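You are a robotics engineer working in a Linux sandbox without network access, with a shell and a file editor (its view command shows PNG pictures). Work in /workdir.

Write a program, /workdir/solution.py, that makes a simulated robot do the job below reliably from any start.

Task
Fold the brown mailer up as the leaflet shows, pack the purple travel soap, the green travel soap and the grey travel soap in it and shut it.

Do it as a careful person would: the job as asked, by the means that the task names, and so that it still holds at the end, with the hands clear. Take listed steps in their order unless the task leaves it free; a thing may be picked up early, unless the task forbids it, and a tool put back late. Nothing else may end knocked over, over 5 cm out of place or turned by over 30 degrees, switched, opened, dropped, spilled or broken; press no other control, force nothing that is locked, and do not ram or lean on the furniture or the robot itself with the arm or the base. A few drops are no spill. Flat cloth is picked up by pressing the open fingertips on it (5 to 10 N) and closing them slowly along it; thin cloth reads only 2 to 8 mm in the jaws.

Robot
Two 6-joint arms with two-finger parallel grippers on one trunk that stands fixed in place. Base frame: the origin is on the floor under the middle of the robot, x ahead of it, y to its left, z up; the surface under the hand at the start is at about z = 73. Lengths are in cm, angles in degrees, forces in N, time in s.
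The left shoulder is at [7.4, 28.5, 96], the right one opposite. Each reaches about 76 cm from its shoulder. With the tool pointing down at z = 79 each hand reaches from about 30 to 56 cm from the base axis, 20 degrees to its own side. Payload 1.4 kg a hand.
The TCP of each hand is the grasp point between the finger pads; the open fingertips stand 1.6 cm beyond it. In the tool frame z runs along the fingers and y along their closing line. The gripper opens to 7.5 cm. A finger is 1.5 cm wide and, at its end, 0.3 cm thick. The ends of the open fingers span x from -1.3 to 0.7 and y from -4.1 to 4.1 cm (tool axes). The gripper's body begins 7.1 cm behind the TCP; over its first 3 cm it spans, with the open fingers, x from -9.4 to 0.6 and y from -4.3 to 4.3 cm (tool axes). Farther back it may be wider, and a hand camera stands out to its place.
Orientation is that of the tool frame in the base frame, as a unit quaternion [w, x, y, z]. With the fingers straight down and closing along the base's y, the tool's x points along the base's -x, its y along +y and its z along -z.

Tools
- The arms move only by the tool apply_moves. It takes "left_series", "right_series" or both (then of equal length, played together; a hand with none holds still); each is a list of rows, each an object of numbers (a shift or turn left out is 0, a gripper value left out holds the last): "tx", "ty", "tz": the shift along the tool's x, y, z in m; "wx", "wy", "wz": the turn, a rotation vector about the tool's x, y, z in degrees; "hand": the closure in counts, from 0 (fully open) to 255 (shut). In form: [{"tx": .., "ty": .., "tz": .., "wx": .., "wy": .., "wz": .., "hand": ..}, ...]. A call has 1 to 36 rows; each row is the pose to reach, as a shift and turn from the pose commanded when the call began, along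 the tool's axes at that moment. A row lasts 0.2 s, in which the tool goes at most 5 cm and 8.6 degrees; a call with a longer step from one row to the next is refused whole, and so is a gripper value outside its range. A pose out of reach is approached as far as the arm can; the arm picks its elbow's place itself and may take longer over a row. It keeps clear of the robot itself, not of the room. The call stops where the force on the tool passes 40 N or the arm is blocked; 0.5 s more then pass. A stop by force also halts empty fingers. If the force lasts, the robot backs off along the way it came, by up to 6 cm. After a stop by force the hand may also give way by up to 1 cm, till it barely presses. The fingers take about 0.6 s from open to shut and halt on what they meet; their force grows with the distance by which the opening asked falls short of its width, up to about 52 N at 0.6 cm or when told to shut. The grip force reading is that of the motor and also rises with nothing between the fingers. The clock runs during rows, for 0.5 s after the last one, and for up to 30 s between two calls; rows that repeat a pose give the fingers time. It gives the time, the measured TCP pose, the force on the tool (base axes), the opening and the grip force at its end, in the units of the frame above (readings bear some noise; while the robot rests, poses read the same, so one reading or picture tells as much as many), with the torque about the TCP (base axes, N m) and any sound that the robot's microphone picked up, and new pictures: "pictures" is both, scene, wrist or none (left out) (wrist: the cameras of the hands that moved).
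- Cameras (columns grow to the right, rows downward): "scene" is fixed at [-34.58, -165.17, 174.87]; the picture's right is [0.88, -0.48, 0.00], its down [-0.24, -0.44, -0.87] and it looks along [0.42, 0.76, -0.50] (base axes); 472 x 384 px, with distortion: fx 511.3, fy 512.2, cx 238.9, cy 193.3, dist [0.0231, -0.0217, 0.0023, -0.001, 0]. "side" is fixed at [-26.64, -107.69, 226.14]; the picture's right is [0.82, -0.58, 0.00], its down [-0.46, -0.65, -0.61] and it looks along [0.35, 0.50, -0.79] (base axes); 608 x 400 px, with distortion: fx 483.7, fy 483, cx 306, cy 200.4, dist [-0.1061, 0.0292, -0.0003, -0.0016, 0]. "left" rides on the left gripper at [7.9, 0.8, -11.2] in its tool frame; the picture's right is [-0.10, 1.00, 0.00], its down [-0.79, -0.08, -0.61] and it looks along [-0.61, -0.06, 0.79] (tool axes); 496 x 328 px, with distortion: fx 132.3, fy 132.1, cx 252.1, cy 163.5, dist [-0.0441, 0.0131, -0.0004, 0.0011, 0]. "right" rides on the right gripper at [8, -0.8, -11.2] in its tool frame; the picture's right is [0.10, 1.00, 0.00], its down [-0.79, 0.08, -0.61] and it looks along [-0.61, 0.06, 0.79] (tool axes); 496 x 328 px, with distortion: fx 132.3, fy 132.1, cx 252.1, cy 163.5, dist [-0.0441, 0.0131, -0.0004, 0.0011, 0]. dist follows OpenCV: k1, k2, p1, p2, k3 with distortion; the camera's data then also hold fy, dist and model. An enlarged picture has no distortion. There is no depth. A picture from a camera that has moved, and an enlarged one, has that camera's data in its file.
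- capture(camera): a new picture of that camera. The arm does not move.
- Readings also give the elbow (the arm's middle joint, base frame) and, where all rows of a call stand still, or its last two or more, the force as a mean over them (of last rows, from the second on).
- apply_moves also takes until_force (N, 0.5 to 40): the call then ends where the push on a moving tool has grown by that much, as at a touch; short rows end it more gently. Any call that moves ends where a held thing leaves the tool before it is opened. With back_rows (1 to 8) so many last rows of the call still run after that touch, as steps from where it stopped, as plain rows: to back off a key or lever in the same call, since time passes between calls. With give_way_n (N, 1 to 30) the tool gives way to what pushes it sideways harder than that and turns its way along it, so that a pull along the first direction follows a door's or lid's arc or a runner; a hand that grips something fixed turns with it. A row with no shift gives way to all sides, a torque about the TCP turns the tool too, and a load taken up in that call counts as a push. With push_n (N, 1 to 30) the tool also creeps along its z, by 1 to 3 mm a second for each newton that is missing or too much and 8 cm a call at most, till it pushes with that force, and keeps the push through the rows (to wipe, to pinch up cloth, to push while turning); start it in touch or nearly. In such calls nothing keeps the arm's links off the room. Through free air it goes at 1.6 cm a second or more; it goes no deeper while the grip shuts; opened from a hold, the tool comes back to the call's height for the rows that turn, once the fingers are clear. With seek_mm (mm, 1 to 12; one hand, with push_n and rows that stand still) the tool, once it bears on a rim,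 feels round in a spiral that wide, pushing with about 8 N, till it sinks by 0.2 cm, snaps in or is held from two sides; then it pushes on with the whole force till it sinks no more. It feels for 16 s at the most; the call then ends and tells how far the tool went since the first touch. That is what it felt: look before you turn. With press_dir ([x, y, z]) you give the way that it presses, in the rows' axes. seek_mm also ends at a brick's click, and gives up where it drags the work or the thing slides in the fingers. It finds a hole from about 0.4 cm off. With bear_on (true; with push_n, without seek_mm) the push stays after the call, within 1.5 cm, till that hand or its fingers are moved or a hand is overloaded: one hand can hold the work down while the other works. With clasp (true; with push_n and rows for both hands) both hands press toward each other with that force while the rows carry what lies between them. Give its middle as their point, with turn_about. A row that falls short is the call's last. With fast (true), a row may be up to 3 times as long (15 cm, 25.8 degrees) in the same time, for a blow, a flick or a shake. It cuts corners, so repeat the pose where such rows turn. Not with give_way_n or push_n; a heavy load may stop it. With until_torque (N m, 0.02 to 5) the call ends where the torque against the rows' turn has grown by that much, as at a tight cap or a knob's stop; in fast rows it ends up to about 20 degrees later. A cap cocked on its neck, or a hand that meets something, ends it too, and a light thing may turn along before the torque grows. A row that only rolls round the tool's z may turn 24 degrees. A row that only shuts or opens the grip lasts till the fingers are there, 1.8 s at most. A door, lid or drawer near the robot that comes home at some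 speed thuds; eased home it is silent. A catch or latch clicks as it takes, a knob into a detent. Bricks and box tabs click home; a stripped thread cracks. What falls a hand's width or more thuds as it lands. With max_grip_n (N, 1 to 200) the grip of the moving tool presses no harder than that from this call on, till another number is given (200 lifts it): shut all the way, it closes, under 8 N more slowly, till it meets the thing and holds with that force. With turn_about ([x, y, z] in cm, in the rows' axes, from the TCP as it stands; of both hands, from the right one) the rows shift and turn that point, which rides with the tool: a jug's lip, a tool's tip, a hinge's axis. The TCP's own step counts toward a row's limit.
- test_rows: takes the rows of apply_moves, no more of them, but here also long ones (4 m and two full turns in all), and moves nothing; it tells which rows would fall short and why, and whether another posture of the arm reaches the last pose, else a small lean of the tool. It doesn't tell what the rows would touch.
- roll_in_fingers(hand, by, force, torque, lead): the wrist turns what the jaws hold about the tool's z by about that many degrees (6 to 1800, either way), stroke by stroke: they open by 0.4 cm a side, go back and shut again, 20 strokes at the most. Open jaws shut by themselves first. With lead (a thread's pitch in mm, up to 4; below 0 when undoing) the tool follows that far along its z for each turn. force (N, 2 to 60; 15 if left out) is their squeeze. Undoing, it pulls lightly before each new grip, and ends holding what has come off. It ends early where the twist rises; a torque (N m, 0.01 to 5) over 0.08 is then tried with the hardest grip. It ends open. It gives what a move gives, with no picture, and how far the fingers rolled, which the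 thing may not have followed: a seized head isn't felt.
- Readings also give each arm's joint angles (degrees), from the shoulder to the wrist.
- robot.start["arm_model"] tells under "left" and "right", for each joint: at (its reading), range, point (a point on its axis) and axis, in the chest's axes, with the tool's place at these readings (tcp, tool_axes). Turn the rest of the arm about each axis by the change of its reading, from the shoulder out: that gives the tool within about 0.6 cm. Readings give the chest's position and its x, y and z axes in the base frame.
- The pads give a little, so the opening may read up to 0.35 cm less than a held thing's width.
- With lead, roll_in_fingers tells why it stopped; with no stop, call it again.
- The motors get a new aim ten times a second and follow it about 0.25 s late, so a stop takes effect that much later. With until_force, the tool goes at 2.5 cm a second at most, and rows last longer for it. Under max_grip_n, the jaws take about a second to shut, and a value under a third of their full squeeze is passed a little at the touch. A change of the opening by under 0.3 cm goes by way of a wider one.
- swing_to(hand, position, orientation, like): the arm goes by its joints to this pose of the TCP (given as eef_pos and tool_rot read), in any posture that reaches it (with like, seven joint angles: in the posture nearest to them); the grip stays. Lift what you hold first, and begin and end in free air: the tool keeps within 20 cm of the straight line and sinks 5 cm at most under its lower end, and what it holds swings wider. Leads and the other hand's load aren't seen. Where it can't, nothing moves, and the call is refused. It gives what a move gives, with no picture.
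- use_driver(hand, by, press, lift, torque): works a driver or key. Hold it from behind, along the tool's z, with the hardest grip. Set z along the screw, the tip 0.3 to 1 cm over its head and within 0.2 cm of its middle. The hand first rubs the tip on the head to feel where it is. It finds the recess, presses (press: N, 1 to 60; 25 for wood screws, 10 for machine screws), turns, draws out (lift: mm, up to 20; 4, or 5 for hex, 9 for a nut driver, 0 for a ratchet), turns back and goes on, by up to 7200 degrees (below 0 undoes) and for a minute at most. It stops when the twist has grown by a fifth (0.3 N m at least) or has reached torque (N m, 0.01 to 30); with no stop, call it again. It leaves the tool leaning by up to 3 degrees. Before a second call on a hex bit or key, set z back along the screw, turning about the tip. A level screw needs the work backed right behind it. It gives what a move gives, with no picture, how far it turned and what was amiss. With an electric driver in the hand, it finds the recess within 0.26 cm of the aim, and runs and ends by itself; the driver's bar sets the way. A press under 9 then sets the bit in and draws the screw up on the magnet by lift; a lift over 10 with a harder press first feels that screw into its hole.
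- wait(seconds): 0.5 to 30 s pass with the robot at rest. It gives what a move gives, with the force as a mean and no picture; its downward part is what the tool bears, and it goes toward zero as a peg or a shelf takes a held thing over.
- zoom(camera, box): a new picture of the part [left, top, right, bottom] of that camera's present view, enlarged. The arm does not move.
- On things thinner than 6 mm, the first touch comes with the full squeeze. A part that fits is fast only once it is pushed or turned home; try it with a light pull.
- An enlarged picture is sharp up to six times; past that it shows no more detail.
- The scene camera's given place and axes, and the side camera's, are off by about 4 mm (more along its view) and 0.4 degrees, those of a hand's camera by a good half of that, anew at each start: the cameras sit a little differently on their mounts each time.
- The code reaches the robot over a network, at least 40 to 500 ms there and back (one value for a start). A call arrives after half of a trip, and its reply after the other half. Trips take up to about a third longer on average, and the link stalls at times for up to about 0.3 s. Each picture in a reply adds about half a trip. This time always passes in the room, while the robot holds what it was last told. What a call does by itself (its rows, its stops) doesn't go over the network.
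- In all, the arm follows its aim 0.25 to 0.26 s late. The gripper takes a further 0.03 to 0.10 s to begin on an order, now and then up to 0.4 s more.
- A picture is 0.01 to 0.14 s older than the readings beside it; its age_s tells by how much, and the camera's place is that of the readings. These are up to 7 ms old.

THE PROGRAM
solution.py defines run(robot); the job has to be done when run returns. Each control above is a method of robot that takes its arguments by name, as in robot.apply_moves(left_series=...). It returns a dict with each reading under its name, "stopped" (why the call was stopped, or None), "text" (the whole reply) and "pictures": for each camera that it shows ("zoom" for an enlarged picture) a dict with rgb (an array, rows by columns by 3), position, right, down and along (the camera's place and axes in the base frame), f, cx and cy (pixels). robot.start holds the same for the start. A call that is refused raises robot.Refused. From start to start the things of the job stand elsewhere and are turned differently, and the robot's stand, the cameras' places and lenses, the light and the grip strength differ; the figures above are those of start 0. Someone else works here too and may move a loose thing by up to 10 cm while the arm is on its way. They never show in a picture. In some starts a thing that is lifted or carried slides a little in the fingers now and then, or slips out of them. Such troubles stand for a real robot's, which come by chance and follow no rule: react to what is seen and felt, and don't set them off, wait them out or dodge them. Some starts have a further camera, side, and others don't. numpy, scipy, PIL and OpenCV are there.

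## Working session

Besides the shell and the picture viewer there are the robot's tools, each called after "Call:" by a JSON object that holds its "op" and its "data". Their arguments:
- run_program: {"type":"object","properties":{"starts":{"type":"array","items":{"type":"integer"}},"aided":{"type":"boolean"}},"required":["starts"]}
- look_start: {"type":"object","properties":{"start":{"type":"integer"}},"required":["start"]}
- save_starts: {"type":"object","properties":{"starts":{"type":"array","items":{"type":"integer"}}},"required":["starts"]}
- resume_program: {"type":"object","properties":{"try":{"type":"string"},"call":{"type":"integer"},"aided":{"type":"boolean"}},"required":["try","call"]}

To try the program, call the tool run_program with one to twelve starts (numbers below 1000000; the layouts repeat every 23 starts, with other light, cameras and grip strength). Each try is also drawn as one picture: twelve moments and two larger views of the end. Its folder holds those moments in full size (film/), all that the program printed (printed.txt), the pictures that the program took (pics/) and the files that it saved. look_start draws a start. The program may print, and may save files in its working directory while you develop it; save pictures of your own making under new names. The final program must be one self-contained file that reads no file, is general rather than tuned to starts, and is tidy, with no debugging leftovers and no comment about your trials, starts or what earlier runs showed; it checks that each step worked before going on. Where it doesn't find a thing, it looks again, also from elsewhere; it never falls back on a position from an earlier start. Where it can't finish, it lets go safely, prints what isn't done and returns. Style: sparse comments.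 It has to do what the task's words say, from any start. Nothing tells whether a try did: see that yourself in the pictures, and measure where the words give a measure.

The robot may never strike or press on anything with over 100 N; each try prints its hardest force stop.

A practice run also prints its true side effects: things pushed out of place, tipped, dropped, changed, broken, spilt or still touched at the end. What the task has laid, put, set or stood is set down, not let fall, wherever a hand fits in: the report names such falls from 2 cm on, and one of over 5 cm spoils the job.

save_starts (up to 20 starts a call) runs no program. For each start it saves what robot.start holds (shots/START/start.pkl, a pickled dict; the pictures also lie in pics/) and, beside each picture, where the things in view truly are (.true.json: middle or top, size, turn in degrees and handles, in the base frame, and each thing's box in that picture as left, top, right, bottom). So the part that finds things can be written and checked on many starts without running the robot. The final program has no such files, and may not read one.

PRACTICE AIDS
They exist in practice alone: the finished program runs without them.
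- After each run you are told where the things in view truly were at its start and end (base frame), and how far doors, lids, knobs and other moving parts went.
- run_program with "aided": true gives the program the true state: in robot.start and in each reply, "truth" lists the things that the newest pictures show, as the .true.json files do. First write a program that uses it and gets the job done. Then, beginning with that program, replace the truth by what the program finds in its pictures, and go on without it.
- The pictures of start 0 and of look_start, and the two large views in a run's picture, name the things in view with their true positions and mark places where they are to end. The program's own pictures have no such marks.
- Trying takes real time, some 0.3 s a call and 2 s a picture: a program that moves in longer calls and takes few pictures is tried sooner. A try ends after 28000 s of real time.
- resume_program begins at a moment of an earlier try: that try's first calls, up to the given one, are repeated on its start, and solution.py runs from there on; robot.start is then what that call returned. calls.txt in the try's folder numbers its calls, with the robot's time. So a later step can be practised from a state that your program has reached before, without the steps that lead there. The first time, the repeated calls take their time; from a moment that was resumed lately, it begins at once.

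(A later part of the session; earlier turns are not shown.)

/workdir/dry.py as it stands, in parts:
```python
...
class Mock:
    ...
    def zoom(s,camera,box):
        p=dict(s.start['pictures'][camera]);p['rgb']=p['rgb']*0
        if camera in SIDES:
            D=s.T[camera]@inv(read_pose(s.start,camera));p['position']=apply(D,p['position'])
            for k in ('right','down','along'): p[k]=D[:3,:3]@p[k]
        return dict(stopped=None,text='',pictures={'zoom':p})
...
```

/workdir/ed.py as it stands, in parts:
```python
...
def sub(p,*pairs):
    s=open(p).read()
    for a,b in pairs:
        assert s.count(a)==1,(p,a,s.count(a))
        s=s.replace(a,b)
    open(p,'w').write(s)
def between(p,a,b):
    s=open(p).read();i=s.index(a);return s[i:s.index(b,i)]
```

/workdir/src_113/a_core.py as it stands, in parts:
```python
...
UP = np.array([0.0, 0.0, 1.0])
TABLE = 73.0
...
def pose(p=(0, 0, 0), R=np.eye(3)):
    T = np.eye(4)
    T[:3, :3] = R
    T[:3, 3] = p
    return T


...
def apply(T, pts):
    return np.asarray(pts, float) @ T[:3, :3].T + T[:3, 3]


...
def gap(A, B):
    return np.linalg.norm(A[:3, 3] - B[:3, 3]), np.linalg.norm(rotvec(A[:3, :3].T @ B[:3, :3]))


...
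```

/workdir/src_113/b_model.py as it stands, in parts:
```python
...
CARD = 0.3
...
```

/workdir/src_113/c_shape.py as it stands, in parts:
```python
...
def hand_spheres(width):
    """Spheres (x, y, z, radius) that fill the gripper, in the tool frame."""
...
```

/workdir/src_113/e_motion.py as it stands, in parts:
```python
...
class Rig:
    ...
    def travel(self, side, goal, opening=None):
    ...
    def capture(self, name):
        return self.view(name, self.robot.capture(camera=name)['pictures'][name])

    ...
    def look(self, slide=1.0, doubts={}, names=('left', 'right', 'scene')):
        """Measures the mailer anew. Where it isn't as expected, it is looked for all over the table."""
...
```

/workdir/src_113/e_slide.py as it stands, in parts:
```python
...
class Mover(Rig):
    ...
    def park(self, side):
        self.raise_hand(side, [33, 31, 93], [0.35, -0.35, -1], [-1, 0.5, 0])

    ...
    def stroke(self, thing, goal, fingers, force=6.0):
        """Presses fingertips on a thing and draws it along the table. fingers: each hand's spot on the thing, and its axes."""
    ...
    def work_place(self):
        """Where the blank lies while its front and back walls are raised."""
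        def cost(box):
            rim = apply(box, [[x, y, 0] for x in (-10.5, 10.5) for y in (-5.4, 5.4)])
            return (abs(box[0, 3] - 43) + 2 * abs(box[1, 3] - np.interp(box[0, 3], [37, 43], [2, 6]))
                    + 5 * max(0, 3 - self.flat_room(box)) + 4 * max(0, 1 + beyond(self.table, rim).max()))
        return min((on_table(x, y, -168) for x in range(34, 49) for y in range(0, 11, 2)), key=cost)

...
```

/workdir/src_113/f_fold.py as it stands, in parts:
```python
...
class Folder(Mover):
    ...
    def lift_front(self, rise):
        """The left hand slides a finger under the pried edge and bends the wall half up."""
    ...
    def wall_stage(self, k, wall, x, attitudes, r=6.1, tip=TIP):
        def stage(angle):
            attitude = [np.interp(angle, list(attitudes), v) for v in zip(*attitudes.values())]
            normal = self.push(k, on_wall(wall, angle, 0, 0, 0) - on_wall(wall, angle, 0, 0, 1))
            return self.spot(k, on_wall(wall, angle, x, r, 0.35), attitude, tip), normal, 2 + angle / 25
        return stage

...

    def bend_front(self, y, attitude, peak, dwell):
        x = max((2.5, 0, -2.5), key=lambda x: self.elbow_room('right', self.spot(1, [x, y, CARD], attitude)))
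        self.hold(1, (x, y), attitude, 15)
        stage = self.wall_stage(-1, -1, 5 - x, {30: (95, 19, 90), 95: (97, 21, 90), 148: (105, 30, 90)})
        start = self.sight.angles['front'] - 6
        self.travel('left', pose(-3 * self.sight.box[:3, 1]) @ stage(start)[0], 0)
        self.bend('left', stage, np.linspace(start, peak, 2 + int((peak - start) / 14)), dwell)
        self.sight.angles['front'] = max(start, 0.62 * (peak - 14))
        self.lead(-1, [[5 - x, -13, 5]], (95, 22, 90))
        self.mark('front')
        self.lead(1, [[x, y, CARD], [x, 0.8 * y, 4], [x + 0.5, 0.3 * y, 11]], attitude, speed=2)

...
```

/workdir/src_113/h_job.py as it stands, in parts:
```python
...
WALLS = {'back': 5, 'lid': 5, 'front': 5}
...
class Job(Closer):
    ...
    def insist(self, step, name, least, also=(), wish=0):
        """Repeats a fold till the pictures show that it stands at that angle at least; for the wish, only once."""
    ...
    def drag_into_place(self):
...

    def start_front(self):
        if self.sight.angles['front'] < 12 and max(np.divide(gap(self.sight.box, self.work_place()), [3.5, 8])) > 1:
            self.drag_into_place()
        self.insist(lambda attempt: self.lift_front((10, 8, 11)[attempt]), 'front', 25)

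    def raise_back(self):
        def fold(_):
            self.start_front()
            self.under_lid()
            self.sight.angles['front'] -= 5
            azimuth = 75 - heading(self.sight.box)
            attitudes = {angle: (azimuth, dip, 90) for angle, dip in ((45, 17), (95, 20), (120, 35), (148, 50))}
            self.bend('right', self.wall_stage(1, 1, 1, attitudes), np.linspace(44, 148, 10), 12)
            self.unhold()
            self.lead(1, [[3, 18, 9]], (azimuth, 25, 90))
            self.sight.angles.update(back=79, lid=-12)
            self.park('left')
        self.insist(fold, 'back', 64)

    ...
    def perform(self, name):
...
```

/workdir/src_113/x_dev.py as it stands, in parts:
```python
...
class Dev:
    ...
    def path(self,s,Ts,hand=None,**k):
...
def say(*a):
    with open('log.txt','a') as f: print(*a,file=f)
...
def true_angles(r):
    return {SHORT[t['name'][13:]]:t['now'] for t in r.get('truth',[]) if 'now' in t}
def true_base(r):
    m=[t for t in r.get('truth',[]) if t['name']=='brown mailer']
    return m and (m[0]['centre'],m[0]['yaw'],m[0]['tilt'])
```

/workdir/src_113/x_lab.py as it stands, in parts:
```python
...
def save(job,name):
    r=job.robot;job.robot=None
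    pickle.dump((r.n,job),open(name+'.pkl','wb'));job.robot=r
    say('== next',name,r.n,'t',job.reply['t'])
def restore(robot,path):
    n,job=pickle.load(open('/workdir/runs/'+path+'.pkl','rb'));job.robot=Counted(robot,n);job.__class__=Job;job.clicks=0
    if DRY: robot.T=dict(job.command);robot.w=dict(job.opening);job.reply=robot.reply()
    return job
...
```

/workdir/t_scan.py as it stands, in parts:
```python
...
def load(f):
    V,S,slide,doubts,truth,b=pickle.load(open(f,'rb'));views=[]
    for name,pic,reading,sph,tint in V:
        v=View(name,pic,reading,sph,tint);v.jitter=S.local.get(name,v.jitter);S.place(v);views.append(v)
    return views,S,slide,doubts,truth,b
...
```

View /workdir/v.png

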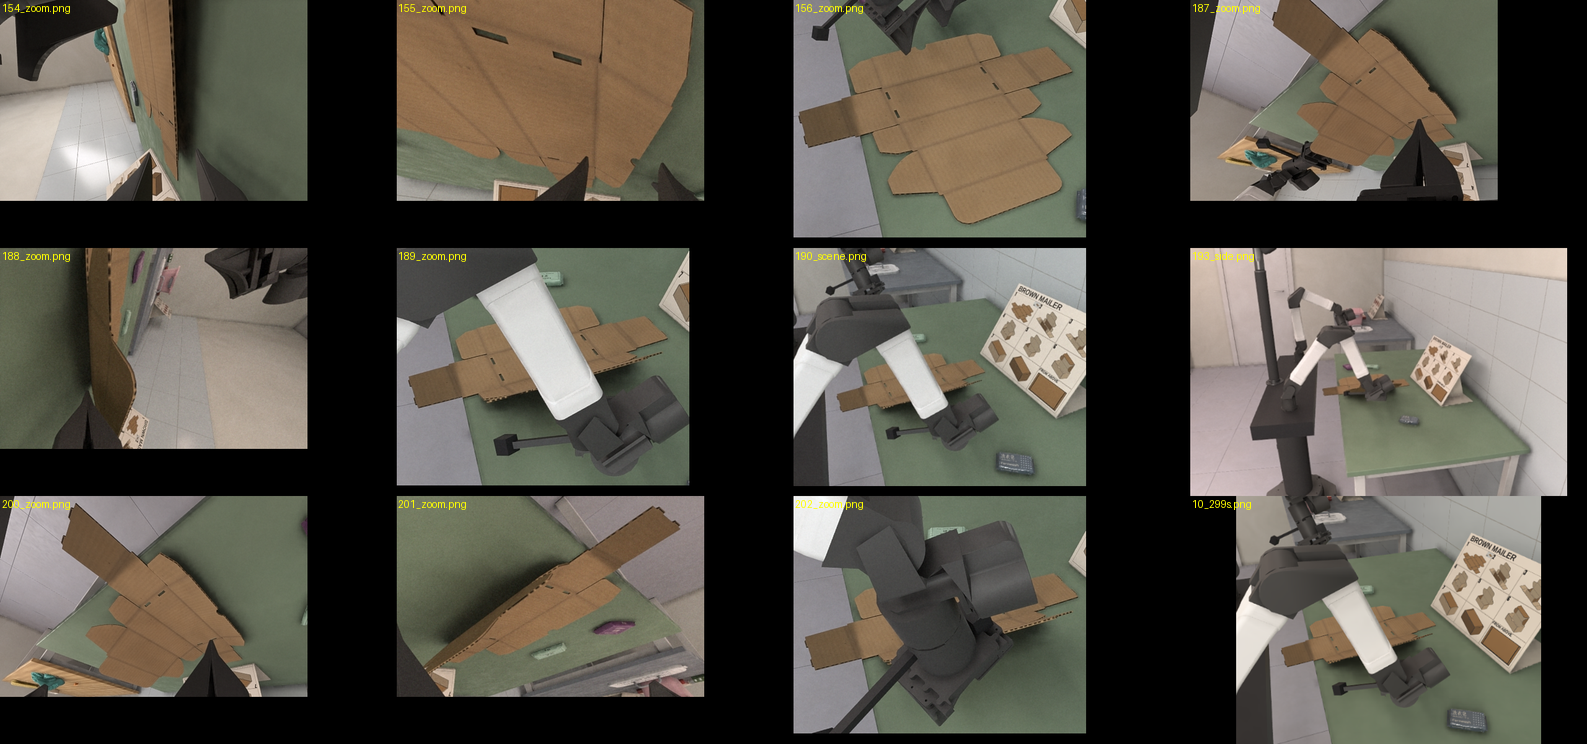

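```bash
cd /workdir && cat > solution.py <<'EOF'
import sys; sys.path.insert(0,'/workdir/src')
from x_lab import *
def run(robot):
    for cam in ('scene','left','right'):
        r=robot.capture(camera=cam)
        print(cam,true_base(r),{k:round(v) for k,v in true_angles(r).items() if abs(v)>1},[(t['name'][13:],t['centre']) for t in r['truth'] if 'tuck' in t['name']])
    robot.zoom(camera='scene',box=[60,100,340,320])
    print(r['left_eef_pos'],r['right_eef_pos'],r['left_ft_force'],r['right_ft_force'])
EOF
```

```text
(no output)
```

Call:
{"op": "resume_program", "data": {"try": "113_start153", "call": 134, "aided": true}}

```text
start 153: the program crashed; ended at 244 s after 4 calls; force stops 0; side effects: parcel front is still touched; picture: runs/115_start153/film.png
truly, at the start (base frame, cm): brown mailer middle [46.5, 14.8, 73.1], turned -125.0 degrees; travel soap middle [34.0, 35.4, 73.9], turned 109.0 degrees; brown mailer inside top [46.8, 14.5, 73.3], turned -125.0 degrees; travel soap middle [52.8, 43.6, 73.9], turned 165.0 degrees; travel soap middle [57.6, -22.9, 73.9], turned -29.0 degrees; brown mailer right inner wall middle [33.8, -3.1, 73.1], turned to 0.0 degrees (shut 90.0, open 0.0); brown mailer right wall top middle [36.1, 0.1, 73.1], turned to 0.0 degrees (shut 90.0, open 0.0); brown mailer right outer wall middle [38.4, 3.3, 73.1], turned to -0.0 degrees (shut 90.0, open 0.0); brown mailer right front ear middle [32.0, 9.8, 73.1], turned to -0.0 degrees (shut 90.0, open 0.0); brown mailer right back ear middle [46.6, -0.5, 73.1], turned to 0.0 degrees (shut 90.0, open 0.0); brown mailer front wall middle [39.1, 20.0, 73.1], turned to -0.0 degrees (shut 90.0, open 0.0); brown mailer left front ear middle [46.3, 30.0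, 73.1], turned to -0.0 degrees (shut 90.0, open 0.0); brown mailer right lid wing middle [54.2, -5.3, 73.1], turned to 0.0 degrees (shut 90.0, open 0.0); brown mailer left outer wall middle [54.5, 26.2, 73.1], turned to -0.0 degrees (shut 90.0, open 0.0); brown mailer back wall middle [53.9, 9.5, 73.1], turned to -0.0 degrees (shut 90.0, open 0.0); brown mailer left wall top middle [56.8, 29.5, 73.1], turned to 0.0 degrees (shut 90.0, open 0.0)
truly, at the end (base frame, cm): brown mailer middle [44.1, 5.5, 74.4], turned -174.0 degrees; travel soap middle [36.5, 46.2, 73.9], turned 109.0 degrees; brown mailer inside top [44.1, 5.2, 74.7], turned -174.0 degrees; travel soap middle [52.8, 43.6, 73.9], turned 165.0 degrees; travel soap middle [59.4, -29.4, 73.9], turned -29.0 degrees; brown mailer front wall middle [43.2, 14.4, 73.2], turned to 13.1 degrees (shut 90.0, open 0.0); brown mailer tuck flap middle [46.6, -20.1, 80.3], turned to 0.0 degrees (shut 90.0, open 0.0); brown mailer right front ear middle [30.9, 13.0, 73.2], turned to 0.1 degrees (shut 90.0, open 0.0); brown mailer left front ear middle [55.5, 15.5, 73.2], turned to 0.9 degrees (shut 90.0, open 0.0); brown mailer lid middle [45.8, -11.9, 78.4], turned to -0.0 degrees (shut 90.0, open 0.0); brown mailer right outer wall middle [30.1, 4.1, 74.4], turned to 0.2 degrees (shut 90.0, open 0.0); brown mailer left outer wall middle [58.0, 6.9, 74.4], turned to 0.1 degrees (shut 90.0, open 0.0); brown mailer right lid wing middle [34.0, -13.0, 78.5], turned to 1.3 degrees (shut 90.0, open 0.0); brown mailer back wall middle [44.9, -3.3, 76.5], turned to -0.5 degrees (shut 90.0, open 0.0); brown mailer right wall top middle [26.2, 3.8, 74.4], turned to -0.1 degrees (shut 90.0, open 0.0); brown mailer left wall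 top middle [62.0, 7.3, 74.4], turned to -0.0 degrees (shut 90.0, open 0.0)
truly, parts that move: brown mailer right inner wall turns from 90 (shut) to 0 (open) degrees: 0 at the start, 0 to 0 on the way, -0 at the end; brown mailer right wall top turns from 90 (shut) to 0 (open) degrees: 0 at the start, -0.1 to 0 on the way, -0.1 at the end; brown mailer right outer wall turns from 90 (shut) to 0 (open) degrees: -0 at the start, -0 to 1.8 on the way, 0.2 at the end; brown mailer right front ear turns from 90 (shut) to 0 (open) degrees: -0 at the start, -0 to 0.1 on the way, 0.1 at the end; brown mailer right back ear turns from 90 (shut) to 0 (open) degrees: 0 at the start, -0.1 to 1.4 on the way, 1.3 at the end; brown mailer front wall turns from 90 (shut) to 0 (open) degrees: -0 at the start, -0 to 46.8 on the way, 13.1 at the end; brown mailer left front ear turns from 90 (shut) to 0 (open) degrees: -0 at the start, -0 to 0.9 on the way, 0.9 at the end; brown mailer right lid wing turns from 90 (shut) to 0 (open) degrees: 0 at the start, 0 to 1.3 on the way, 1.3 at the end
scene ([44.1, 5.5, 74.4], -174.0, 13) {'front': 13, 'wingR': 1} [('tuck flap', [46.6, -20.1, 80.3])]
left ([44.1, 5.5, 74.4], -174.0, 13) {'front': 13, 'wingR': 1} [('tuck flap', [46.6, -20.1, 80.3])]
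right ([44.1, 5.5, 74.4], -174.0, 13) {'front': 13, 'wingR': 1} [('tuck flap', [46.6, -20.1, 80.3])]
Traceback (most recent call last):
  File "solution.py", line 8, in run
    print(r['left_eef_pos'],r['right_eef_pos'],r['left_ft_force'],r['right_ft_force'])
          ~^^^^^^^^^^^^^^^^
KeyError: 'left_eef_pos'
```

Call:
{"op": "resume_program", "data": {"try": "113_start153", "call": 135, "aided": true}}

```text
start 153: the program crashed; ended at 248 s after 4 calls; force stops 0; side effects: parcel front is still touched; parcel flap is still touched; picture: runs/116_start153/film.png
truly, at the start (base frame, cm): brown mailer middle [46.5, 14.8, 73.1], turned -125.0 degrees; travel soap middle [34.0, 35.4, 73.9], turned 109.0 degrees; brown mailer inside top [46.8, 14.5, 73.3], turned -125.0 degrees; travel soap middle [52.8, 43.6, 73.9], turned 165.0 degrees; travel soap middle [57.6, -22.9, 73.9], turned -29.0 degrees; brown mailer right inner wall middle [33.8, -3.1, 73.1], turned to 0.0 degrees (shut 90.0, open 0.0); brown mailer right wall top middle [36.1, 0.1, 73.1], turned to 0.0 degrees (shut 90.0, open 0.0); brown mailer right outer wall middle [38.4, 3.3, 73.1], turned to -0.0 degrees (shut 90.0, open 0.0); brown mailer right front ear middle [32.0, 9.8, 73.1], turned to -0.0 degrees (shut 90.0, open 0.0); brown mailer right back ear middle [46.6, -0.5, 73.1], turned to 0.0 degrees (shut 90.0, open 0.0); brown mailer front wall middle [39.1, 20.0, 73.1], turned to -0.0 degrees (shut 90.0, open 0.0); brown mailer left front ear middle [46.3, 30.0, 73.1], turned to -0.0 degrees (shut 90.0, open 0.0); brown mailer right lid wing middle [54.2, -5.3, 73.1], turned to 0.0 degrees (shut 90.0, open 0.0); brown mailer left outer wall middle [54.5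, 26.2, 73.1], turned to -0.0 degrees (shut 90.0, open 0.0); brown mailer back wall middle [53.9, 9.5, 73.1], turned to -0.0 degrees (shut 90.0, open 0.0); brown mailer left wall top middle [56.8, 29.5, 73.1], turned to 0.0 degrees (shut 90.0, open 0.0)
truly, at the end (base frame, cm): brown mailer middle [44.8, 11.4, 74.5], turned -173.0 degrees; brown mailer inside top [44.8, 11.1, 74.8], turned -173.0 degrees; travel soap middle [52.8, 43.6, 73.9], turned 165.0 degrees; travel soap middle [59.4, -29.4, 73.9], turned -29.0 degrees; brown mailer front wall middle [43.7, 20.2, 73.2], turned to 14.8 degrees (shut 90.0, open 0.0); brown mailer tuck flap middle [47.8, -14.1, 80.8], turned to 0.5 degrees (shut 90.0, open 0.0); brown mailer lid middle [46.8, -5.9, 78.8], turned to -0.2 degrees (shut 90.0, open 0.0); brown mailer right lid wing middle [35.0, -7.2, 78.8], turned to 1.2 degrees (shut 90.0, open 0.0); brown mailer right front ear middle [31.4, 18.7, 73.2], turned to 0.1 degrees (shut 90.0, open 0.0); brown mailer left front ear middle [56.1, 21.5, 73.2], turned to 0.8 degrees (shut 90.0, open 0.0); brown mailer right outer wall middle [30.9, 9.8, 74.7], turned to 2.0 degrees (shut 90.0, open 0.0); brown mailer back wall middle [45.8, 2.7, 76.8], turned to -1.4 degrees (shut 90.0, open 0.0); brown mailer left outer wall middle [58.7, 13.1, 74.7], turned to 2.0 degrees (shut 90.0, open 0.0); brown mailer left lid wing middle [58.6, -4.4, 78.8], turned to 0.2 degrees (shut 90.0, open 0.0); brown mailer right back ear middle [33.5, 1.4, 76.8], turned to 1.2 degrees (shut 90.0, open 0.0); brown mailer right wall top middle [26.9, 9.4, 74.8], turned to -0.1 degrees (shut 90.0, open 0.0)
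truly, parts that move: brown mailer right inner wall turns from 90 (shut) to 0 (open) degrees: 0 at the start, 0 to 0 on the way, 0 at the end; brown mailer right wall top turns from 90 (shut) to 0 (open) degrees: 0 at the start, -0.1 to 0 on the way, -0.1 at the end; brown mailer right outer wall turns from 90 (shut) to 0 (open) degrees: -0 at the start, -0 to 2 on the way, 2 at the end; brown mailer right front ear turns from 90 (shut) to 0 (open) degrees: -0 at the start, -0 to 0.1 on the way, 0.1 at the end; brown mailer right back ear turns from 90 (shut) to 0 (open) degrees: 0 at the start, 0 to 1.2 on the way, 1.2 at the end; brown mailer front wall turns from 90 (shut) to 0 (open) degrees: -0 at the start, -0 to 14.8 on the way, 14.8 at the end; brown mailer left front ear turns from 90 (shut) to 0 (open) degrees: -0 at the start, -0 to 0.9 on the way, 0.8 at the end; brown mailer right lid wing turns from 90 (shut) to 0 (open) degrees: 0 at the start, 0 to 1.3 on the way, 1.2 at the end
scene ([44.8, 11.3, 74.5], -173.0, 15) {'front': 15, 'wingR': 1, 'outerR': 2, 'back': -1, 'outerL': 2, 'ear_bR': 1} [('tuck flap', [47.8, -14.3, 80.8])]
left ([44.8, 11.3, 74.5], -173.0, 15) {'front': 15, 'wingR': 1, 'outerR': 2, 'back': -1, 'outerL': 2, 'ear_bR': 1} [('tuck flap', [47.8, -14.2, 80.8])]
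right ([44.8, 11.4, 74.5], -173.0, 15) {'front': 15, 'wingR': 1, 'outerR': 2, 'back': -1, 'outerL': 2, 'ear_bR': 1} [('tuck flap', [47.8, -14.2, 80.8])]
Traceback (most recent call last):
  File "solution.py", line 8, in run
    print(r['left_eef_pos'],r['right_eef_pos'],r['left_ft_force'],r['right_ft_force'])
          ~^^^^^^^^^^^^^^^^
KeyError: 'left_eef_pos'
```

```bash
cd /workdir && cp good_113.py solution.py; ls runs/115_start153/pics runs/116_start153/pics | grep png | tr '\n' ' '; python3 montage.py 3 0.9 $(ls runs/115_start153/pics/*zoom.png | tail -1) $(ls runs/116_start153/pics/*zoom.png | tail -1) $(ls runs/116_start153/pics/*right.png | tail -1); grep -h -A3 "next raise_back" runs/11[02]_*/log.txt | grep -c . ; for d in runs/112_start*; do grep -B3 "next raise_back" $d/log.txt | grep look | tail -1 | sed 's/.*true//' | cut -c1-70; done; sed -n '/def arm_spheres/,/^def /p' src/*.py; grep -n "^HAND\|^GRIPPER\|^BODY" -A6 src/a_core.py src/c_shape.py | head -30
```

```text
166_scene.png 167_left.png 168_right.png 169_zoom.png 167_scene.png 168_left.png 169_right.png 170_zoom.png 79
 ([42.6, 4.4], -167.0) 0.84 front 35/35 back 0/0
 ([42.4, 6.9], -166.0) 0.83 front 40/38 back 0/0
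 ([42.8, 5.6], -168.0) 0.83 front 40/38 back 1/0
 ([42.7, 5.6], -169.0) 0.75 front 40/39 back 1/0
 ([40.9, 3.5], -168.0) 0.71 front 36/36 back 0/0
 ([43.4, 5.3], -169.0) 0.71 front 36/36 back -1/0
 ([46.4, 5.0], -170.0) 0.81 front 31/32 back 0/0
 ([44.3, 5.3], -171.0) 0.84 front 29/29 back 0/0
 ([39.1, 4.7], -164.0) 0.66 front 35/36 back 0/0
 ([44.3, 3.9], -170.0) 0.76 front 27/28 back 0/0
 ([45.9, 7.1], -173.0) 0.82 front 31/32 back 0/0
 ([42.3, 5.7], -172.0) 0.76 front 38/37 back 0/0
def arm_spheres(arm, T, width):
    """Spheres that fill the hand and its arm, in the base frame, and the margin to the joint limits."""
    _, margin, (shoulder, elbow, p4, w) = arm.solve(T)
    hand = hand_spheres(round(float(width), 1))
    lat = np.cross(UP, unit((w - arm.base) * [1, 1, 0]))
    motor = np.cross(lat, unit(w - p4))
    links = [(*(w - d * motor), 3.2) for d in (4, 7)] + [(*p4, 3.8), (*(p4 + w) / 2, 3.5)]
    links += [(*(p4 + s * (elbow - p4)), 3.6) for s in np.linspace(0.15, 1, 6)]
    links += [(*(elbow + s * (shoulder - elbow)), 4.0) for s in (0.2, 0.4, 0.6)]
    return np.vstack([np.column_stack([apply(T, hand[:, :3]), hand[:, 3]]), links]), margin


def block_distance(spheres, low, high):
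```

View /workdir/v.png

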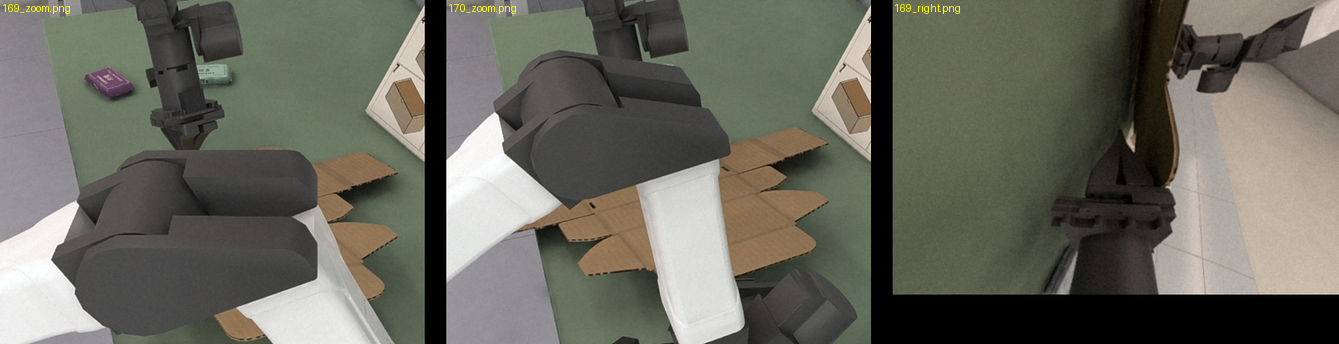

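```bash
cd /workdir && python3 - <<'EOF'
from ed import *
old=between('src/h_job.py','    def start_front','    def raise_back')
new='''    def start_front(self):
        """The front wall is the lever that tips the lid up for the right hand; the higher it rests, the better."""
        goal = self.work_place()
        if self.sight.angles['front'] < 12 and max(np.divide(gap(self.sight.box, goal), [3.5, 8])) > 1:
            self.drag_into_place()
        self.insist(lambda attempt: self.lift_front((10, 8, 11)[attempt]), 'front', 20)
        if gap(self.sight.box, goal)[0] > 5:
            self.draw_blank(goal[:3, 3])
            self.look(2.5, WALLS)
        self.insist(lambda attempt: self.bend_front(0, (180, 60, 0), 66 + 5 * attempt, 2), 'front', 27, wish=31)

'''
sub('src/h_job.py',(old,new))
sub('src/f_fold.py',("    def bend_front(self, y, attitude, peak, dwell):",'''    def draw_blank(self, place):
        """With its walls half up, one fingertip on the floor draws the blank along."""
        spot, attitude, box = np.array([0, 3, CARD]), (150, 62, -32), self.sight.box
        self.travel('right', self.spot(1, spot + 3 * UP, attitude), 0)
        self.stroke(box, pose(place, box[:3, :3]), {'right': (spot, self.spot(1, spot, attitude)[:3, :3])}, 8)
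        self.sight.box = pose(place, box[:3, :3])

    def bend_front(self, y, attitude, peak, dwell):'''))
EOF
cat > /tmp/t.py <<'EOF'
import sys;sys.path.insert(0,'/workdir/src')
from x_lab import *
j=pickle.load(open('/workdir/runs/114_start153/raise_back.pkl','rb'))[1];j.__class__=Job
h=hand_spheres(0.0)
for a in (10,12,14,16,20):
    T=j.wall_stage(-1,-1,5,{30:(95,19,90),95:(97,21,90)})(a)[0]
    print(a,(apply(T,h[:,:3])[:,2]-h[:,3]).min()-TABLE)
EOF
python3 /tmp/t.py; sed -n 140,273p src/e_motion.py
```

```text
10 0.010805660993270294
12 0.22214414451076436
14 0.43235454974063714
16 0.6411807676845456
20 1.0536649477907787
        """How far the command for this pose keeps from the joints' limits and from the robot's body; 4 is ample."""
        S, margin = arm_spheres(self.arms[side], self.sight.aim(side, T), OPEN)
        return min(margin / 3, block_distance(S[:-3], *SHELF).min() - 1.5, 4)

    def room_check(self, side, width):
        """A function that gives the clearances (cm) of this arm, at a pose, to everything known."""
        panels = [(F, p[3], apply(F, [*p[3].mean(0), 0])) for F, p in zip(self.sight.frames(), PANELS.values())
                  if apply(F, np.pad(p[3], ((0, 0), (0, 1))))[:, 2].max() > TABLE + 0.4]
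        neighbour = self.spheres(other(side))
        prisms = [(outline, 32) for outline in self.stands] + [(soap_outline(F), SOAP[2]) for F in self.soaps.values()]

        def clearances(T):
            S, margin = arm_spheres(self.arms[side], T, width)
            if self.carrying is not None:
                S = np.vstack([np.column_stack([apply(T, LOAD[:, :3]), LOAD[:, 3]]), S])
            card = 9.0
            for F, outline, middle in panels:
                close = S[np.linalg.norm(S[:, :3] - middle, axis=1) - S[:, 3] < 14]
                card = min(card, panel_distance(close, F, outline).min(initial=9))
            things = [prism_distance(S, *prism) for prism in prisms]
            return np.array([margin / 2, np.min(S[:, 2] - S[:, 3]) - TABLE - CARD, block_distance(S[:-3], *SHELF).min(),
                             mutual_distance(S, neighbour), card, min(things, default=9)])
        return clearances

    def route(self, side, goal, width):
        """A clear way by the joints from where the hand is to the goal, as poses."""
        arm, start = self.arms[side], self.where(side)
        clearances = self.room_check(side, width)
        ends = [(T, clearances(T)) for T in (start, goal)]
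        q0, q1 = arm.solve(start)[0], arm.solve(goal)[0]
        if ends[1][1][0] < 0:
            raise Trouble('the %s hand cannot reach its place' % side)

        def at(q):
            return arm.bent(start, q - q0)

        def free(T):
            need = np.min([c - 0.25 + 0.2 * max(0, np.dot(gap(T, E), [1, 0.2]) - 1) for E, c in ends] + [[1.8, 1.8, 3, 3, 1.8, 1.8]], 0)
            return np.all(clearances(T) > need)

        def steps(a, b):
            count = 1 + int(np.max(abs(b - a) * [1.0, 0.9, 0.7, 0.45, 0.35, 0.25]) / 1.6)
            return [a + s * (b - a) for s in np.arange(1, count + 1) / count]

        def joined(a, b):
            qs = steps(a, b)
            return all(free(at(q)) for q in qs[2::4] + qs[0::4] + qs[1::2])

        def exits(T, q):
            found, home = [q], unit((arm.base - T[:3, 3]) * [1, 1, 0])
            for shift in (6 * UP, -6 * T[:3, 2], 12 * UP, 10 * UP - 6 * T[:3, 2], 20 * UP, 4 * UP + 6 * home, 10 * UP + 12 * home):
                r, margin, _ = arm.solve(pose(shift) @ T)
                if margin > 2 and joined(q, r):
                    found.append(r)
            return found

        def ways():
            yield [q0, q1]
            outs, ins = exits(start, q0), exits(goal, q1)
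            for a, b in sorted(((a, b) for a in outs for b in ins), key=lambda p: np.abs(np.r_[p[0] - q0, p[1] - q1]).sum()):
                yield [q0, a, b, q1]
            for i in range(150):
                a, b = outs[self.random.integers(len(outs))], ins[self.random.integers(len(ins))]
                via = np.clip((a + b) / 2 + self.random.normal(0, 10 + i / 5, 6), arm.range[:, 0] + 5, arm.range[:, 1] - 5)
                if np.allclose(arm.solve(at(via))[0], via, atol=0.5) and free(at(via)):
                    yield [q0, a, via, b, q1]

        for way in ways():
            legs = list(zip(way, way[1:]))
            if all(joined(a, b) for a, b in (legs[1:-1] or legs)):
                return [at(q) for a, b in legs if np.any(a != b) for q in steps(a, b)[::-2][::-1]] or [goal]
        raise Trouble('no clear way for the %s hand' % side)

    def travel(self, side, goal, opening=None):
        opening = self.opening[side] if opening is None else opening
        if side in self.adrift:
            self.anchor(side)
        if opening < self.opening[side]:
            self.jaws(side, opening)
            if self.width(side) > opening + 0.12 and self.reply[side + '_grip_force'] > 20:
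                raise Trouble('the %s hand has caught something' % side)
        way = self.route(side, goal, self.width(side))
        if not self.move(side, [self.aim(side, T) for T in way], speed=4.5, again=0):
            raise Trouble('the %s arm was stopped on its way' % side)
        if opening > self.opening[side]:
            self.jaws(side, opening)

    def view(self, name, picture):
        view = View(name, picture, self.reading(name) if name in SIDES else None, np.vstack([self.spheres(s) for s in SIDES]),
                    self.lenses[name].tint if self.lenses else None)
        view.jitter = self.sight.local.get(name, view.jitter)
        self.sight.place(view)
        return view

    def capture(self, name):
        return self.view(name, self.robot.capture(camera=name)['pictures'][name])

    def picture(self, name, points):
        """An enlarged picture of the part of that camera's view that holds the points."""
        lens = copy(self.lenses[name])
        low, high = np.zeros(2), lens.size
        if name in SIDES:
            lens.pose = self.where(name) @ inv(lens.reading) @ lens.given
            low, high = np.array([70, 0]), np.array([lens.size[0] - 70, 0.68 * lens.size[1]])
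        uv = lens.project(points[lens.shows(points)])
        if len(uv) < 3:
            return None
        a, b = np.clip(uv.min(0) - 8, low, high), np.clip(uv.max(0) + 8, low, high)
        half = np.max(np.maximum((b - a) / lens.size, 1 / 6)) * lens.size / 2
        middle = np.clip((a + b) / 2, half, lens.size - half)
        reply = self.listen(self.robot.zoom(camera=name, box=np.r_[middle - half, middle + half].round().astype(int).tolist()))
        return self.view(name, reply['pictures']['zoom'])

    def pictures(self, names, points):
        return [v for v in (self.picture(n, points) for n in names) if v]

    def look(self, slide=1.0, doubts={}, names=('left', 'right', 'scene')):
        """Measures the mailer anew. Where it isn't as expected, it is looked for all over the table."""
        views = self.pictures(names, spread(self.sight.frames(), EDGE_POINTS, EDGE_OWNER))
        fit = self.sight.fit(views, slide, doubts)
        folded = [hinge for hinge, doubt in doubts.items() if doubt >= 10]
        if folded:
            for hinge in folded:
                fit.angles[hinge] = self.sight.scan(views, fit, hinge)
            doubts = {**doubts, **dict.fromkeys(folded, 2)}
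            self.sight.angles.update({hinge: fit.angles[hinge] for hinge in folded})
            fit = self.sight.fit(views, slide, doubts)
        if fit.share < 0.55:
            views += [self.capture(name) for name in self.lenses]
            fit = max((self.sight.fit(views, 2.0, doubts, box) for box in (None, self.sight.search(views))), key=lambda f: f.good)
            if fit.share < 0.4:
                raise Trouble('the mailer does not look as it should')
        self.sight.accept(fit)
        return fit
```

```bash
cd /workdir && cat > solution.py <<'EOF'
import sys; sys.path.insert(0,'/workdir/src')
from x_lab import *
def run(robot):
    j=restore(robot,'114_start153/raise_back')
    LOUD.update(mark=False,note=False)
    j.draw_blank(j.sight.box[:3,3]+[2,7.5,0]);j.look(2.5,WALLS);j.park('right')
    LOUD.update(mark=True,note=False)
    for name in ('raise_back','raise_front'):
        save(j,name);j.perform(name)
    say('DONE')
EOF
```

```text
(no output)
```

Call:
{"op": "resume_program", "data": {"try": "114_start153", "call": 135, "aided": true}}

```text
start 153: the program ran to its end; ended at 461 s after 130 calls; force stops 0; side effects: none; picture: runs/117_start153/film.png
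truly, at the start (base frame, cm): brown mailer middle [46.5, 14.8, 73.1], turned -125.0 degrees; travel soap middle [34.0, 35.4, 73.9], turned 109.0 degrees; brown mailer inside top [46.8, 14.5, 73.3], turned -125.0 degrees; travel soap middle [52.8, 43.6, 73.9], turned 165.0 degrees; travel soap middle [57.6, -22.9, 73.9], turned -29.0 degrees; brown mailer right inner wall middle [33.8, -3.1, 73.1], turned to 0.0 degrees (shut 90.0, open 0.0); brown mailer right wall top middle [36.1, 0.1, 73.1], turned to 0.0 degrees (shut 90.0, open 0.0); brown mailer right outer wall middle [38.4, 3.3, 73.1], turned to -0.0 degrees (shut 90.0, open 0.0); brown mailer right front ear middle [32.0, 9.8, 73.1], turned to -0.0 degrees (shut 90.0, open 0.0); brown mailer right back ear middle [46.6, -0.5, 73.1], turned to 0.0 degrees (shut 90.0, open 0.0); brown mailer front wall middle [39.1, 20.0, 73.1], turned to -0.0 degrees (shut 90.0, open 0.0); brown mailer left front ear middle [46.3, 30.0, 73.1], turned to -0.0 degrees (shut 90.0, open 0.0); brown mailer right lid wing middle [54.2, -5.3, 73.1], turned to 0.0 degrees (shut 90.0, open 0.0); brown mailer left outer wall middle [54.5, 26.2, 73.1], turned to -0.0 degrees (shut 90.0, open 0.0); brown mailer back wall middle [53.9, 9.5, 73.1], turned to -0.0 degrees (shut 90.0, open 0.0); brown mailer left wall top middle [56.8, 29.5, 73.1], turned to 0.0 degrees (shut 90.0, open 0.0)
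truly, at the end (base frame, cm): brown mailer middle [43.4, 3.9, 73.1], turned -168.0 degrees; travel soap middle [36.5, 46.5, 73.9], turned 109.0 degrees; brown mailer inside top [43.5, 3.5, 73.3], turned -168.0 degrees; travel soap middle [52.8, 43.6, 73.9], turned 165.0 degrees; travel soap middle [59.5, -29.4, 73.9], turned -25.0 degrees; brown mailer lid middle [45.2, -4.7, 85.2], turned to -11.4 degrees (shut 90.0, open 0.0); brown mailer back wall middle [44.6, -2.1, 76.7], turned to 78.9 degrees (shut 90.0, open 0.0); brown mailer front wall middle [42.2, 9.4, 76.8], turned to 85.9 degrees (shut 90.0, open 0.0); brown mailer right lid wing middle [33.6, -7.2, 85.1], turned to 0.8 degrees (shut 90.0, open 0.0); brown mailer right back ear middle [32.5, -4.7, 76.6], turned to -1.2 degrees (shut 90.0, open 0.0); brown mailer right front ear middle [30.0, 7.2, 76.6], turned to -9.1 degrees (shut 90.0, open 0.0); brown mailer tuck flap middle [45.9, -8.0, 93.0], turned to -1.3 degrees (shut 90.0, open 0.0); brown mailer right outer wall middle [29.7, 1.0, 73.2], turned to 0.0 degrees (shut 90.0, open 0.0); brown mailer left lid wing middle [56.8, -2.2, 85.1], turned to 0.0 degrees (shut 90.0, open 0.0); brown mailer right wall top middle [25.8, 0.1, 73.2], turned to -0.1 degrees (shut 90.0, open 0.0); brown mailer left back ear middle [56.8, 0.5, 76.6], turned to -1.2 degrees (shut 90.0, open 0.0)
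truly, parts that move: brown mailer right inner wall turns from 90 (shut) to 0 (open) degrees: 0 at the start, -0.1 to 0 on the way, -0.1 at the end; brown mailer right wall top turns from 90 (shut) to 0 (open) degrees: 0 at the start, -0.1 to 0 on the way, -0.1 at the end; brown mailer right outer wall turns from 90 (shut) to 0 (open) degrees: -0 at the start, -0 to 2.1 on the way, 0 at the end; brown mailer right front ear turns from 90 (shut) to 0 (open) degrees: -0 at the start, -21.1 to 1.4 on the way, -9.1 at the end; brown mailer right back ear turns from 90 (shut) to 0 (open) degrees: 0 at the start, -10.5 to 1.9 on the way, -1.2 at the end; brown mailer front wall turns from 90 (shut) to 0 (open) degrees: -0 at the start, -0 to 144.3 on the way, 85.9 at the end; brown mailer left front ear turns from 90 (shut) to 0 (open) degrees: -0 at the start, -21.1 to 0.5 on the way, -9.1 at the end; brown mailer right lid wing turns from 90 (shut) to 0 (open) degrees: 0 at the start, 0 to 1 on the way, 0.8 at the end
```

```bash
cd /workdir && cp good_113.py solution.py; cut -c1-200 runs/117_start153/log.txt
```

```text
   ! 139 apply_moves right hand out of reach, approached as far as the arm can: row 10 (row 10: the arm can't take that pose from this posture; short by 1.0 cm and 2.0 degrees)
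   ! 140 apply_moves right hand out of reach, approached as far as the arm can: row 1 (row 1: the arm can't take that pose from this posture; short by 1.2 cm and 0.0 degrees)
   ! 141 apply_moves right hand out of reach, approached as far as the arm can: row 1 (row 1: the arm can't take that pose from this posture; short by 1.2 cm and 0.0 degrees)
   ! 142 apply_moves right hand out of reach, approached as far as the arm can: row 1 (row 1: the arm can't take that pose from this posture; short by 1.1 cm and 0.0 degrees)
   ! 143 apply_moves right hand out of reach, approached as far as the arm can: row 1 (row 1: the arm can't take that pose from this posture; short by 1.1 cm and 0.0 degrees)
  look 145 [38.3 -7.9] -166 true ([38.6, -7.9], -166.0) 0.83 front 27/? back 1/0
== next raise_back 154 t 247.3
  look 162 [43.   3.8] -168 true ([43.3, 3.7], -168.0) 0.82 front 28/27 back 1/0
# 179 peak ([43.3, 3.7], -168.0, 0) {'front': 64}
# 182 front ([43.3, 3.7], -168.0, 0) {'front': 35}
  look 183 [43.   3.8] -168 true ([43.3, 3.7], -168.0) 0.84 front 35/35 back 0/0
# 192 under ([43.2, 4.3], -168.0, 20) {'front': 20}
      tip [ 1.38 15.64  2.36] F [ 0.  -0.6 -0.3] w 0.0
# 197 holding ([43.3, 3.8], -168.0, 0) {'lid': 10, 'front': 27, 'back': 22}
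      tip [ 0.87 -1.63  0.06] F [  0.2   0.  -16.5] w 0.0
# 213 peak ([43.3, 3.9], -168.0, 0) {'back': 140, 'lid': -26, 'front': 27, 'ear_bR': -10, 'tuck': -5, 'ear_bL': -10}
  look 217 [43.   3.7] -168 true ([43.3, 3.9], -168.0) 0.81 front 29/27 back 80/79
== next raise_front 220 t 376.0
# 233 peak ([43.3, 3.9], -168.0, 0) {'front': 108, 'back': 79, 'lid': -11}
# 236 front ([43.3, 3.9], -168.0, 0) {'back': 79, 'front': 58, 'lid': -11}
  look 237 [43.1  3.8] -168 true ([43.4, 3.9], -168.0) 0.81 front 55/58 back 79/79
# 257 peak ([43.4, 3.9], -168.0, 0) {'front': 144, 'back': 79, 'ear_fL': -21, 'ear_fR': -21, 'lid': -11}
# 260 front ([43.4, 3.9], -168.0, 0) {'back': 79, 'front': 86, 'lid': -11, 'ear_fL': -9, 'ear_fR': -9}
  look 262 [43.1  3.7] -168 true ([43.4, 3.9], -168.0) 0.90 front 84/86 back 80/79 ear_fR -10/-9 ear_fL -7/?
DONE
```

```bash
cd /workdir && sed -n 1,10p runs/117_start153/forces.txt | cut -c1-200; grep -h "out of reach" runs/1[01]*/log.txt | sed 's/.*apply_moves//' | cut -c1-230 | sort | uniq -c | sort -rn | head -12; grep -h "out of reach" runs/0*/log.txt | sed 's/.*apply_moves//' | cut -c1-200 | grep -v "can: row [0-9]* (" | head -5
```

```text
136 apply_moves 218.9 ('l', [-0.9, -0.9, -0.4], 5.02, 0.1, [-13, 64, 0, 76, 43, 21, -1]) ('r', [1.1, 0.7, 0.2], 0.0, 46.1, [58, 56, 0, 62, 40, 112, 41])
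137 apply_moves 220.4 ('l', [-0.3, -1.7, 0.9], 5.02, 0.2, [-13, 64, 0, 76, 43, 21, -1]) ('r', [1.5, 1.3, -0.6], 0.0, 46.5, [46, 60, 0, 61, 46, 114, 33])
138 apply_moves 224.7 ('l', [-1.4, 0.0, -0.3], 5.02, 0.1, [-13, 64, 0, 76, 43, 21, -1]) ('r', [-0.2, 1.2, 5.8], 0.0, 46.8, [46, 63, 0, 62, 43, 114, 33])
139 apply_moves 227.4 ('l', [-1.1, 0.0, -0.4], 5.02, 0.0, [-13, 64, 0, 76, 43, 21, -1]) ('r', [0.5, -0.4, 15.7], 0.0, 45.9, [48, 85, 0, 20, 73, 118, 34])
140 apply_moves 228.2 ('l', [-0.3, -0.4, 0.1], 5.02, 0.1, [-13, 64, 0, 76, 43, 21, -1]) ('r', [1.0, -2.3, 16.0], 0.0, 45.8, [48, 85, 0, 20, 73, 118, 34])
141 apply_moves 229.1 ('l', [-0.5, -1.1, 0.4], 5.02, 0.1, [-13, 64, 0, 76, 43, 21, -1]) ('r', [0.3, -1.7, 15.7], 0.0, 46.4, [48, 85, 0, 20, 73, 118, 34])
142 apply_moves 230.0 ('l', [-0.7, -1.1, 0.0], 5.02, 0.1, [-13, 64, 0, 76, 43, 21, -1]) ('r', [0.4, -0.9, 15.7], 0.0, 46.0, [48, 85, 0, 20, 73, 119, 34])
143 apply_moves 230.9 ('l', [-1.3, -0.8, 0.0], 5.02, 0.0, [-13, 64, 0, 76, 43, 21, -1]) ('r', [0.1, -2.2, 16.4], 0.0, 45.7, [48, 86, 0, 16, 75, 119, 34])
144 apply_moves 238.8 ('l', [0.4, -0.6, 0.3], 5.02, 0.1, [-13, 64, 0, 76, 43, 21, -1]) ('r', [0.3, 0.5, -0.5], 0.0, 45.8, [15, -2, 0, 137, 18, 98, 4])
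145 apply_moves 239.9 ('l', [-1.2, 0.3, -0.4], 5.02, 0.2, [-13, 64, 0, 76, 43, 21, -1]) ('r', [0.4, 0.8, -0.4], 0.0, 46.3, [14, -4, 0, 135, 23, 98, 4])
      6  right hand out of reach, approached as far as the arm can: row 1 (row 1: the arm can't take that pose from this posture; short by 0.0 cm and 5.0 degrees)
      4  right hand out of reach, approached as far as the arm can: row 1 (row 1: the arm can't take that pose from this posture; short by 0.0 cm and 4.0 degrees)
      3  left hand out of reach, approached as far as the arm can: row 1 (row 1: the arm can't take that pose from this posture; short by 0.0 cm and 3.0 degrees)
      2  right hand out of reach, approached as far as the arm can: row 1 (row 1: the arm can't take that pose from this posture; short by 1.2 cm and 0.0 degrees)
      2  right hand out of reach, approached as far as the arm can: row 1 (row 1: the arm can't take that pose from this posture; short by 1.1 cm and 0.0 degrees)
      2  left hand out of reach, approached as far as the arm can: row 1 (row 1: the arm can't take that pose from this posture; short by 0.0 cm and 4.0 degrees)
      1  right hand out of reach, approached as far as the arm can: row 9 (row 9: joint 4 at its end (1 is at the shoulder); short by 2.0 cm and 2.0 degrees)
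      1  right hand out of reach, approached as far as the arm can: row 6 (row 6: the arm would meet the other arm; short by 1.1 cm and 6.0 degrees)
      1  right hand out of reach, approached as far as the arm can: row 6 (row 6: the arm would meet the other arm; short by 0.8 cm and 4.0 degrees)
      1  right hand out of reach, approached as far as the arm can: row 5 (row 5: the arm would meet the other arm; short by 0.3 cm and 2.0 degrees)
      1  right hand out of reach, approached as far as the arm can: row 4 (row 4: the arm would meet the other arm; short by 1.0 cm and 0.0 degrees)
      1  right hand out of reach, approached as far as the arm can: row 3 (row 3: the arm would meet the other arm; short by 0.3 cm and 0.0 degrees)
```

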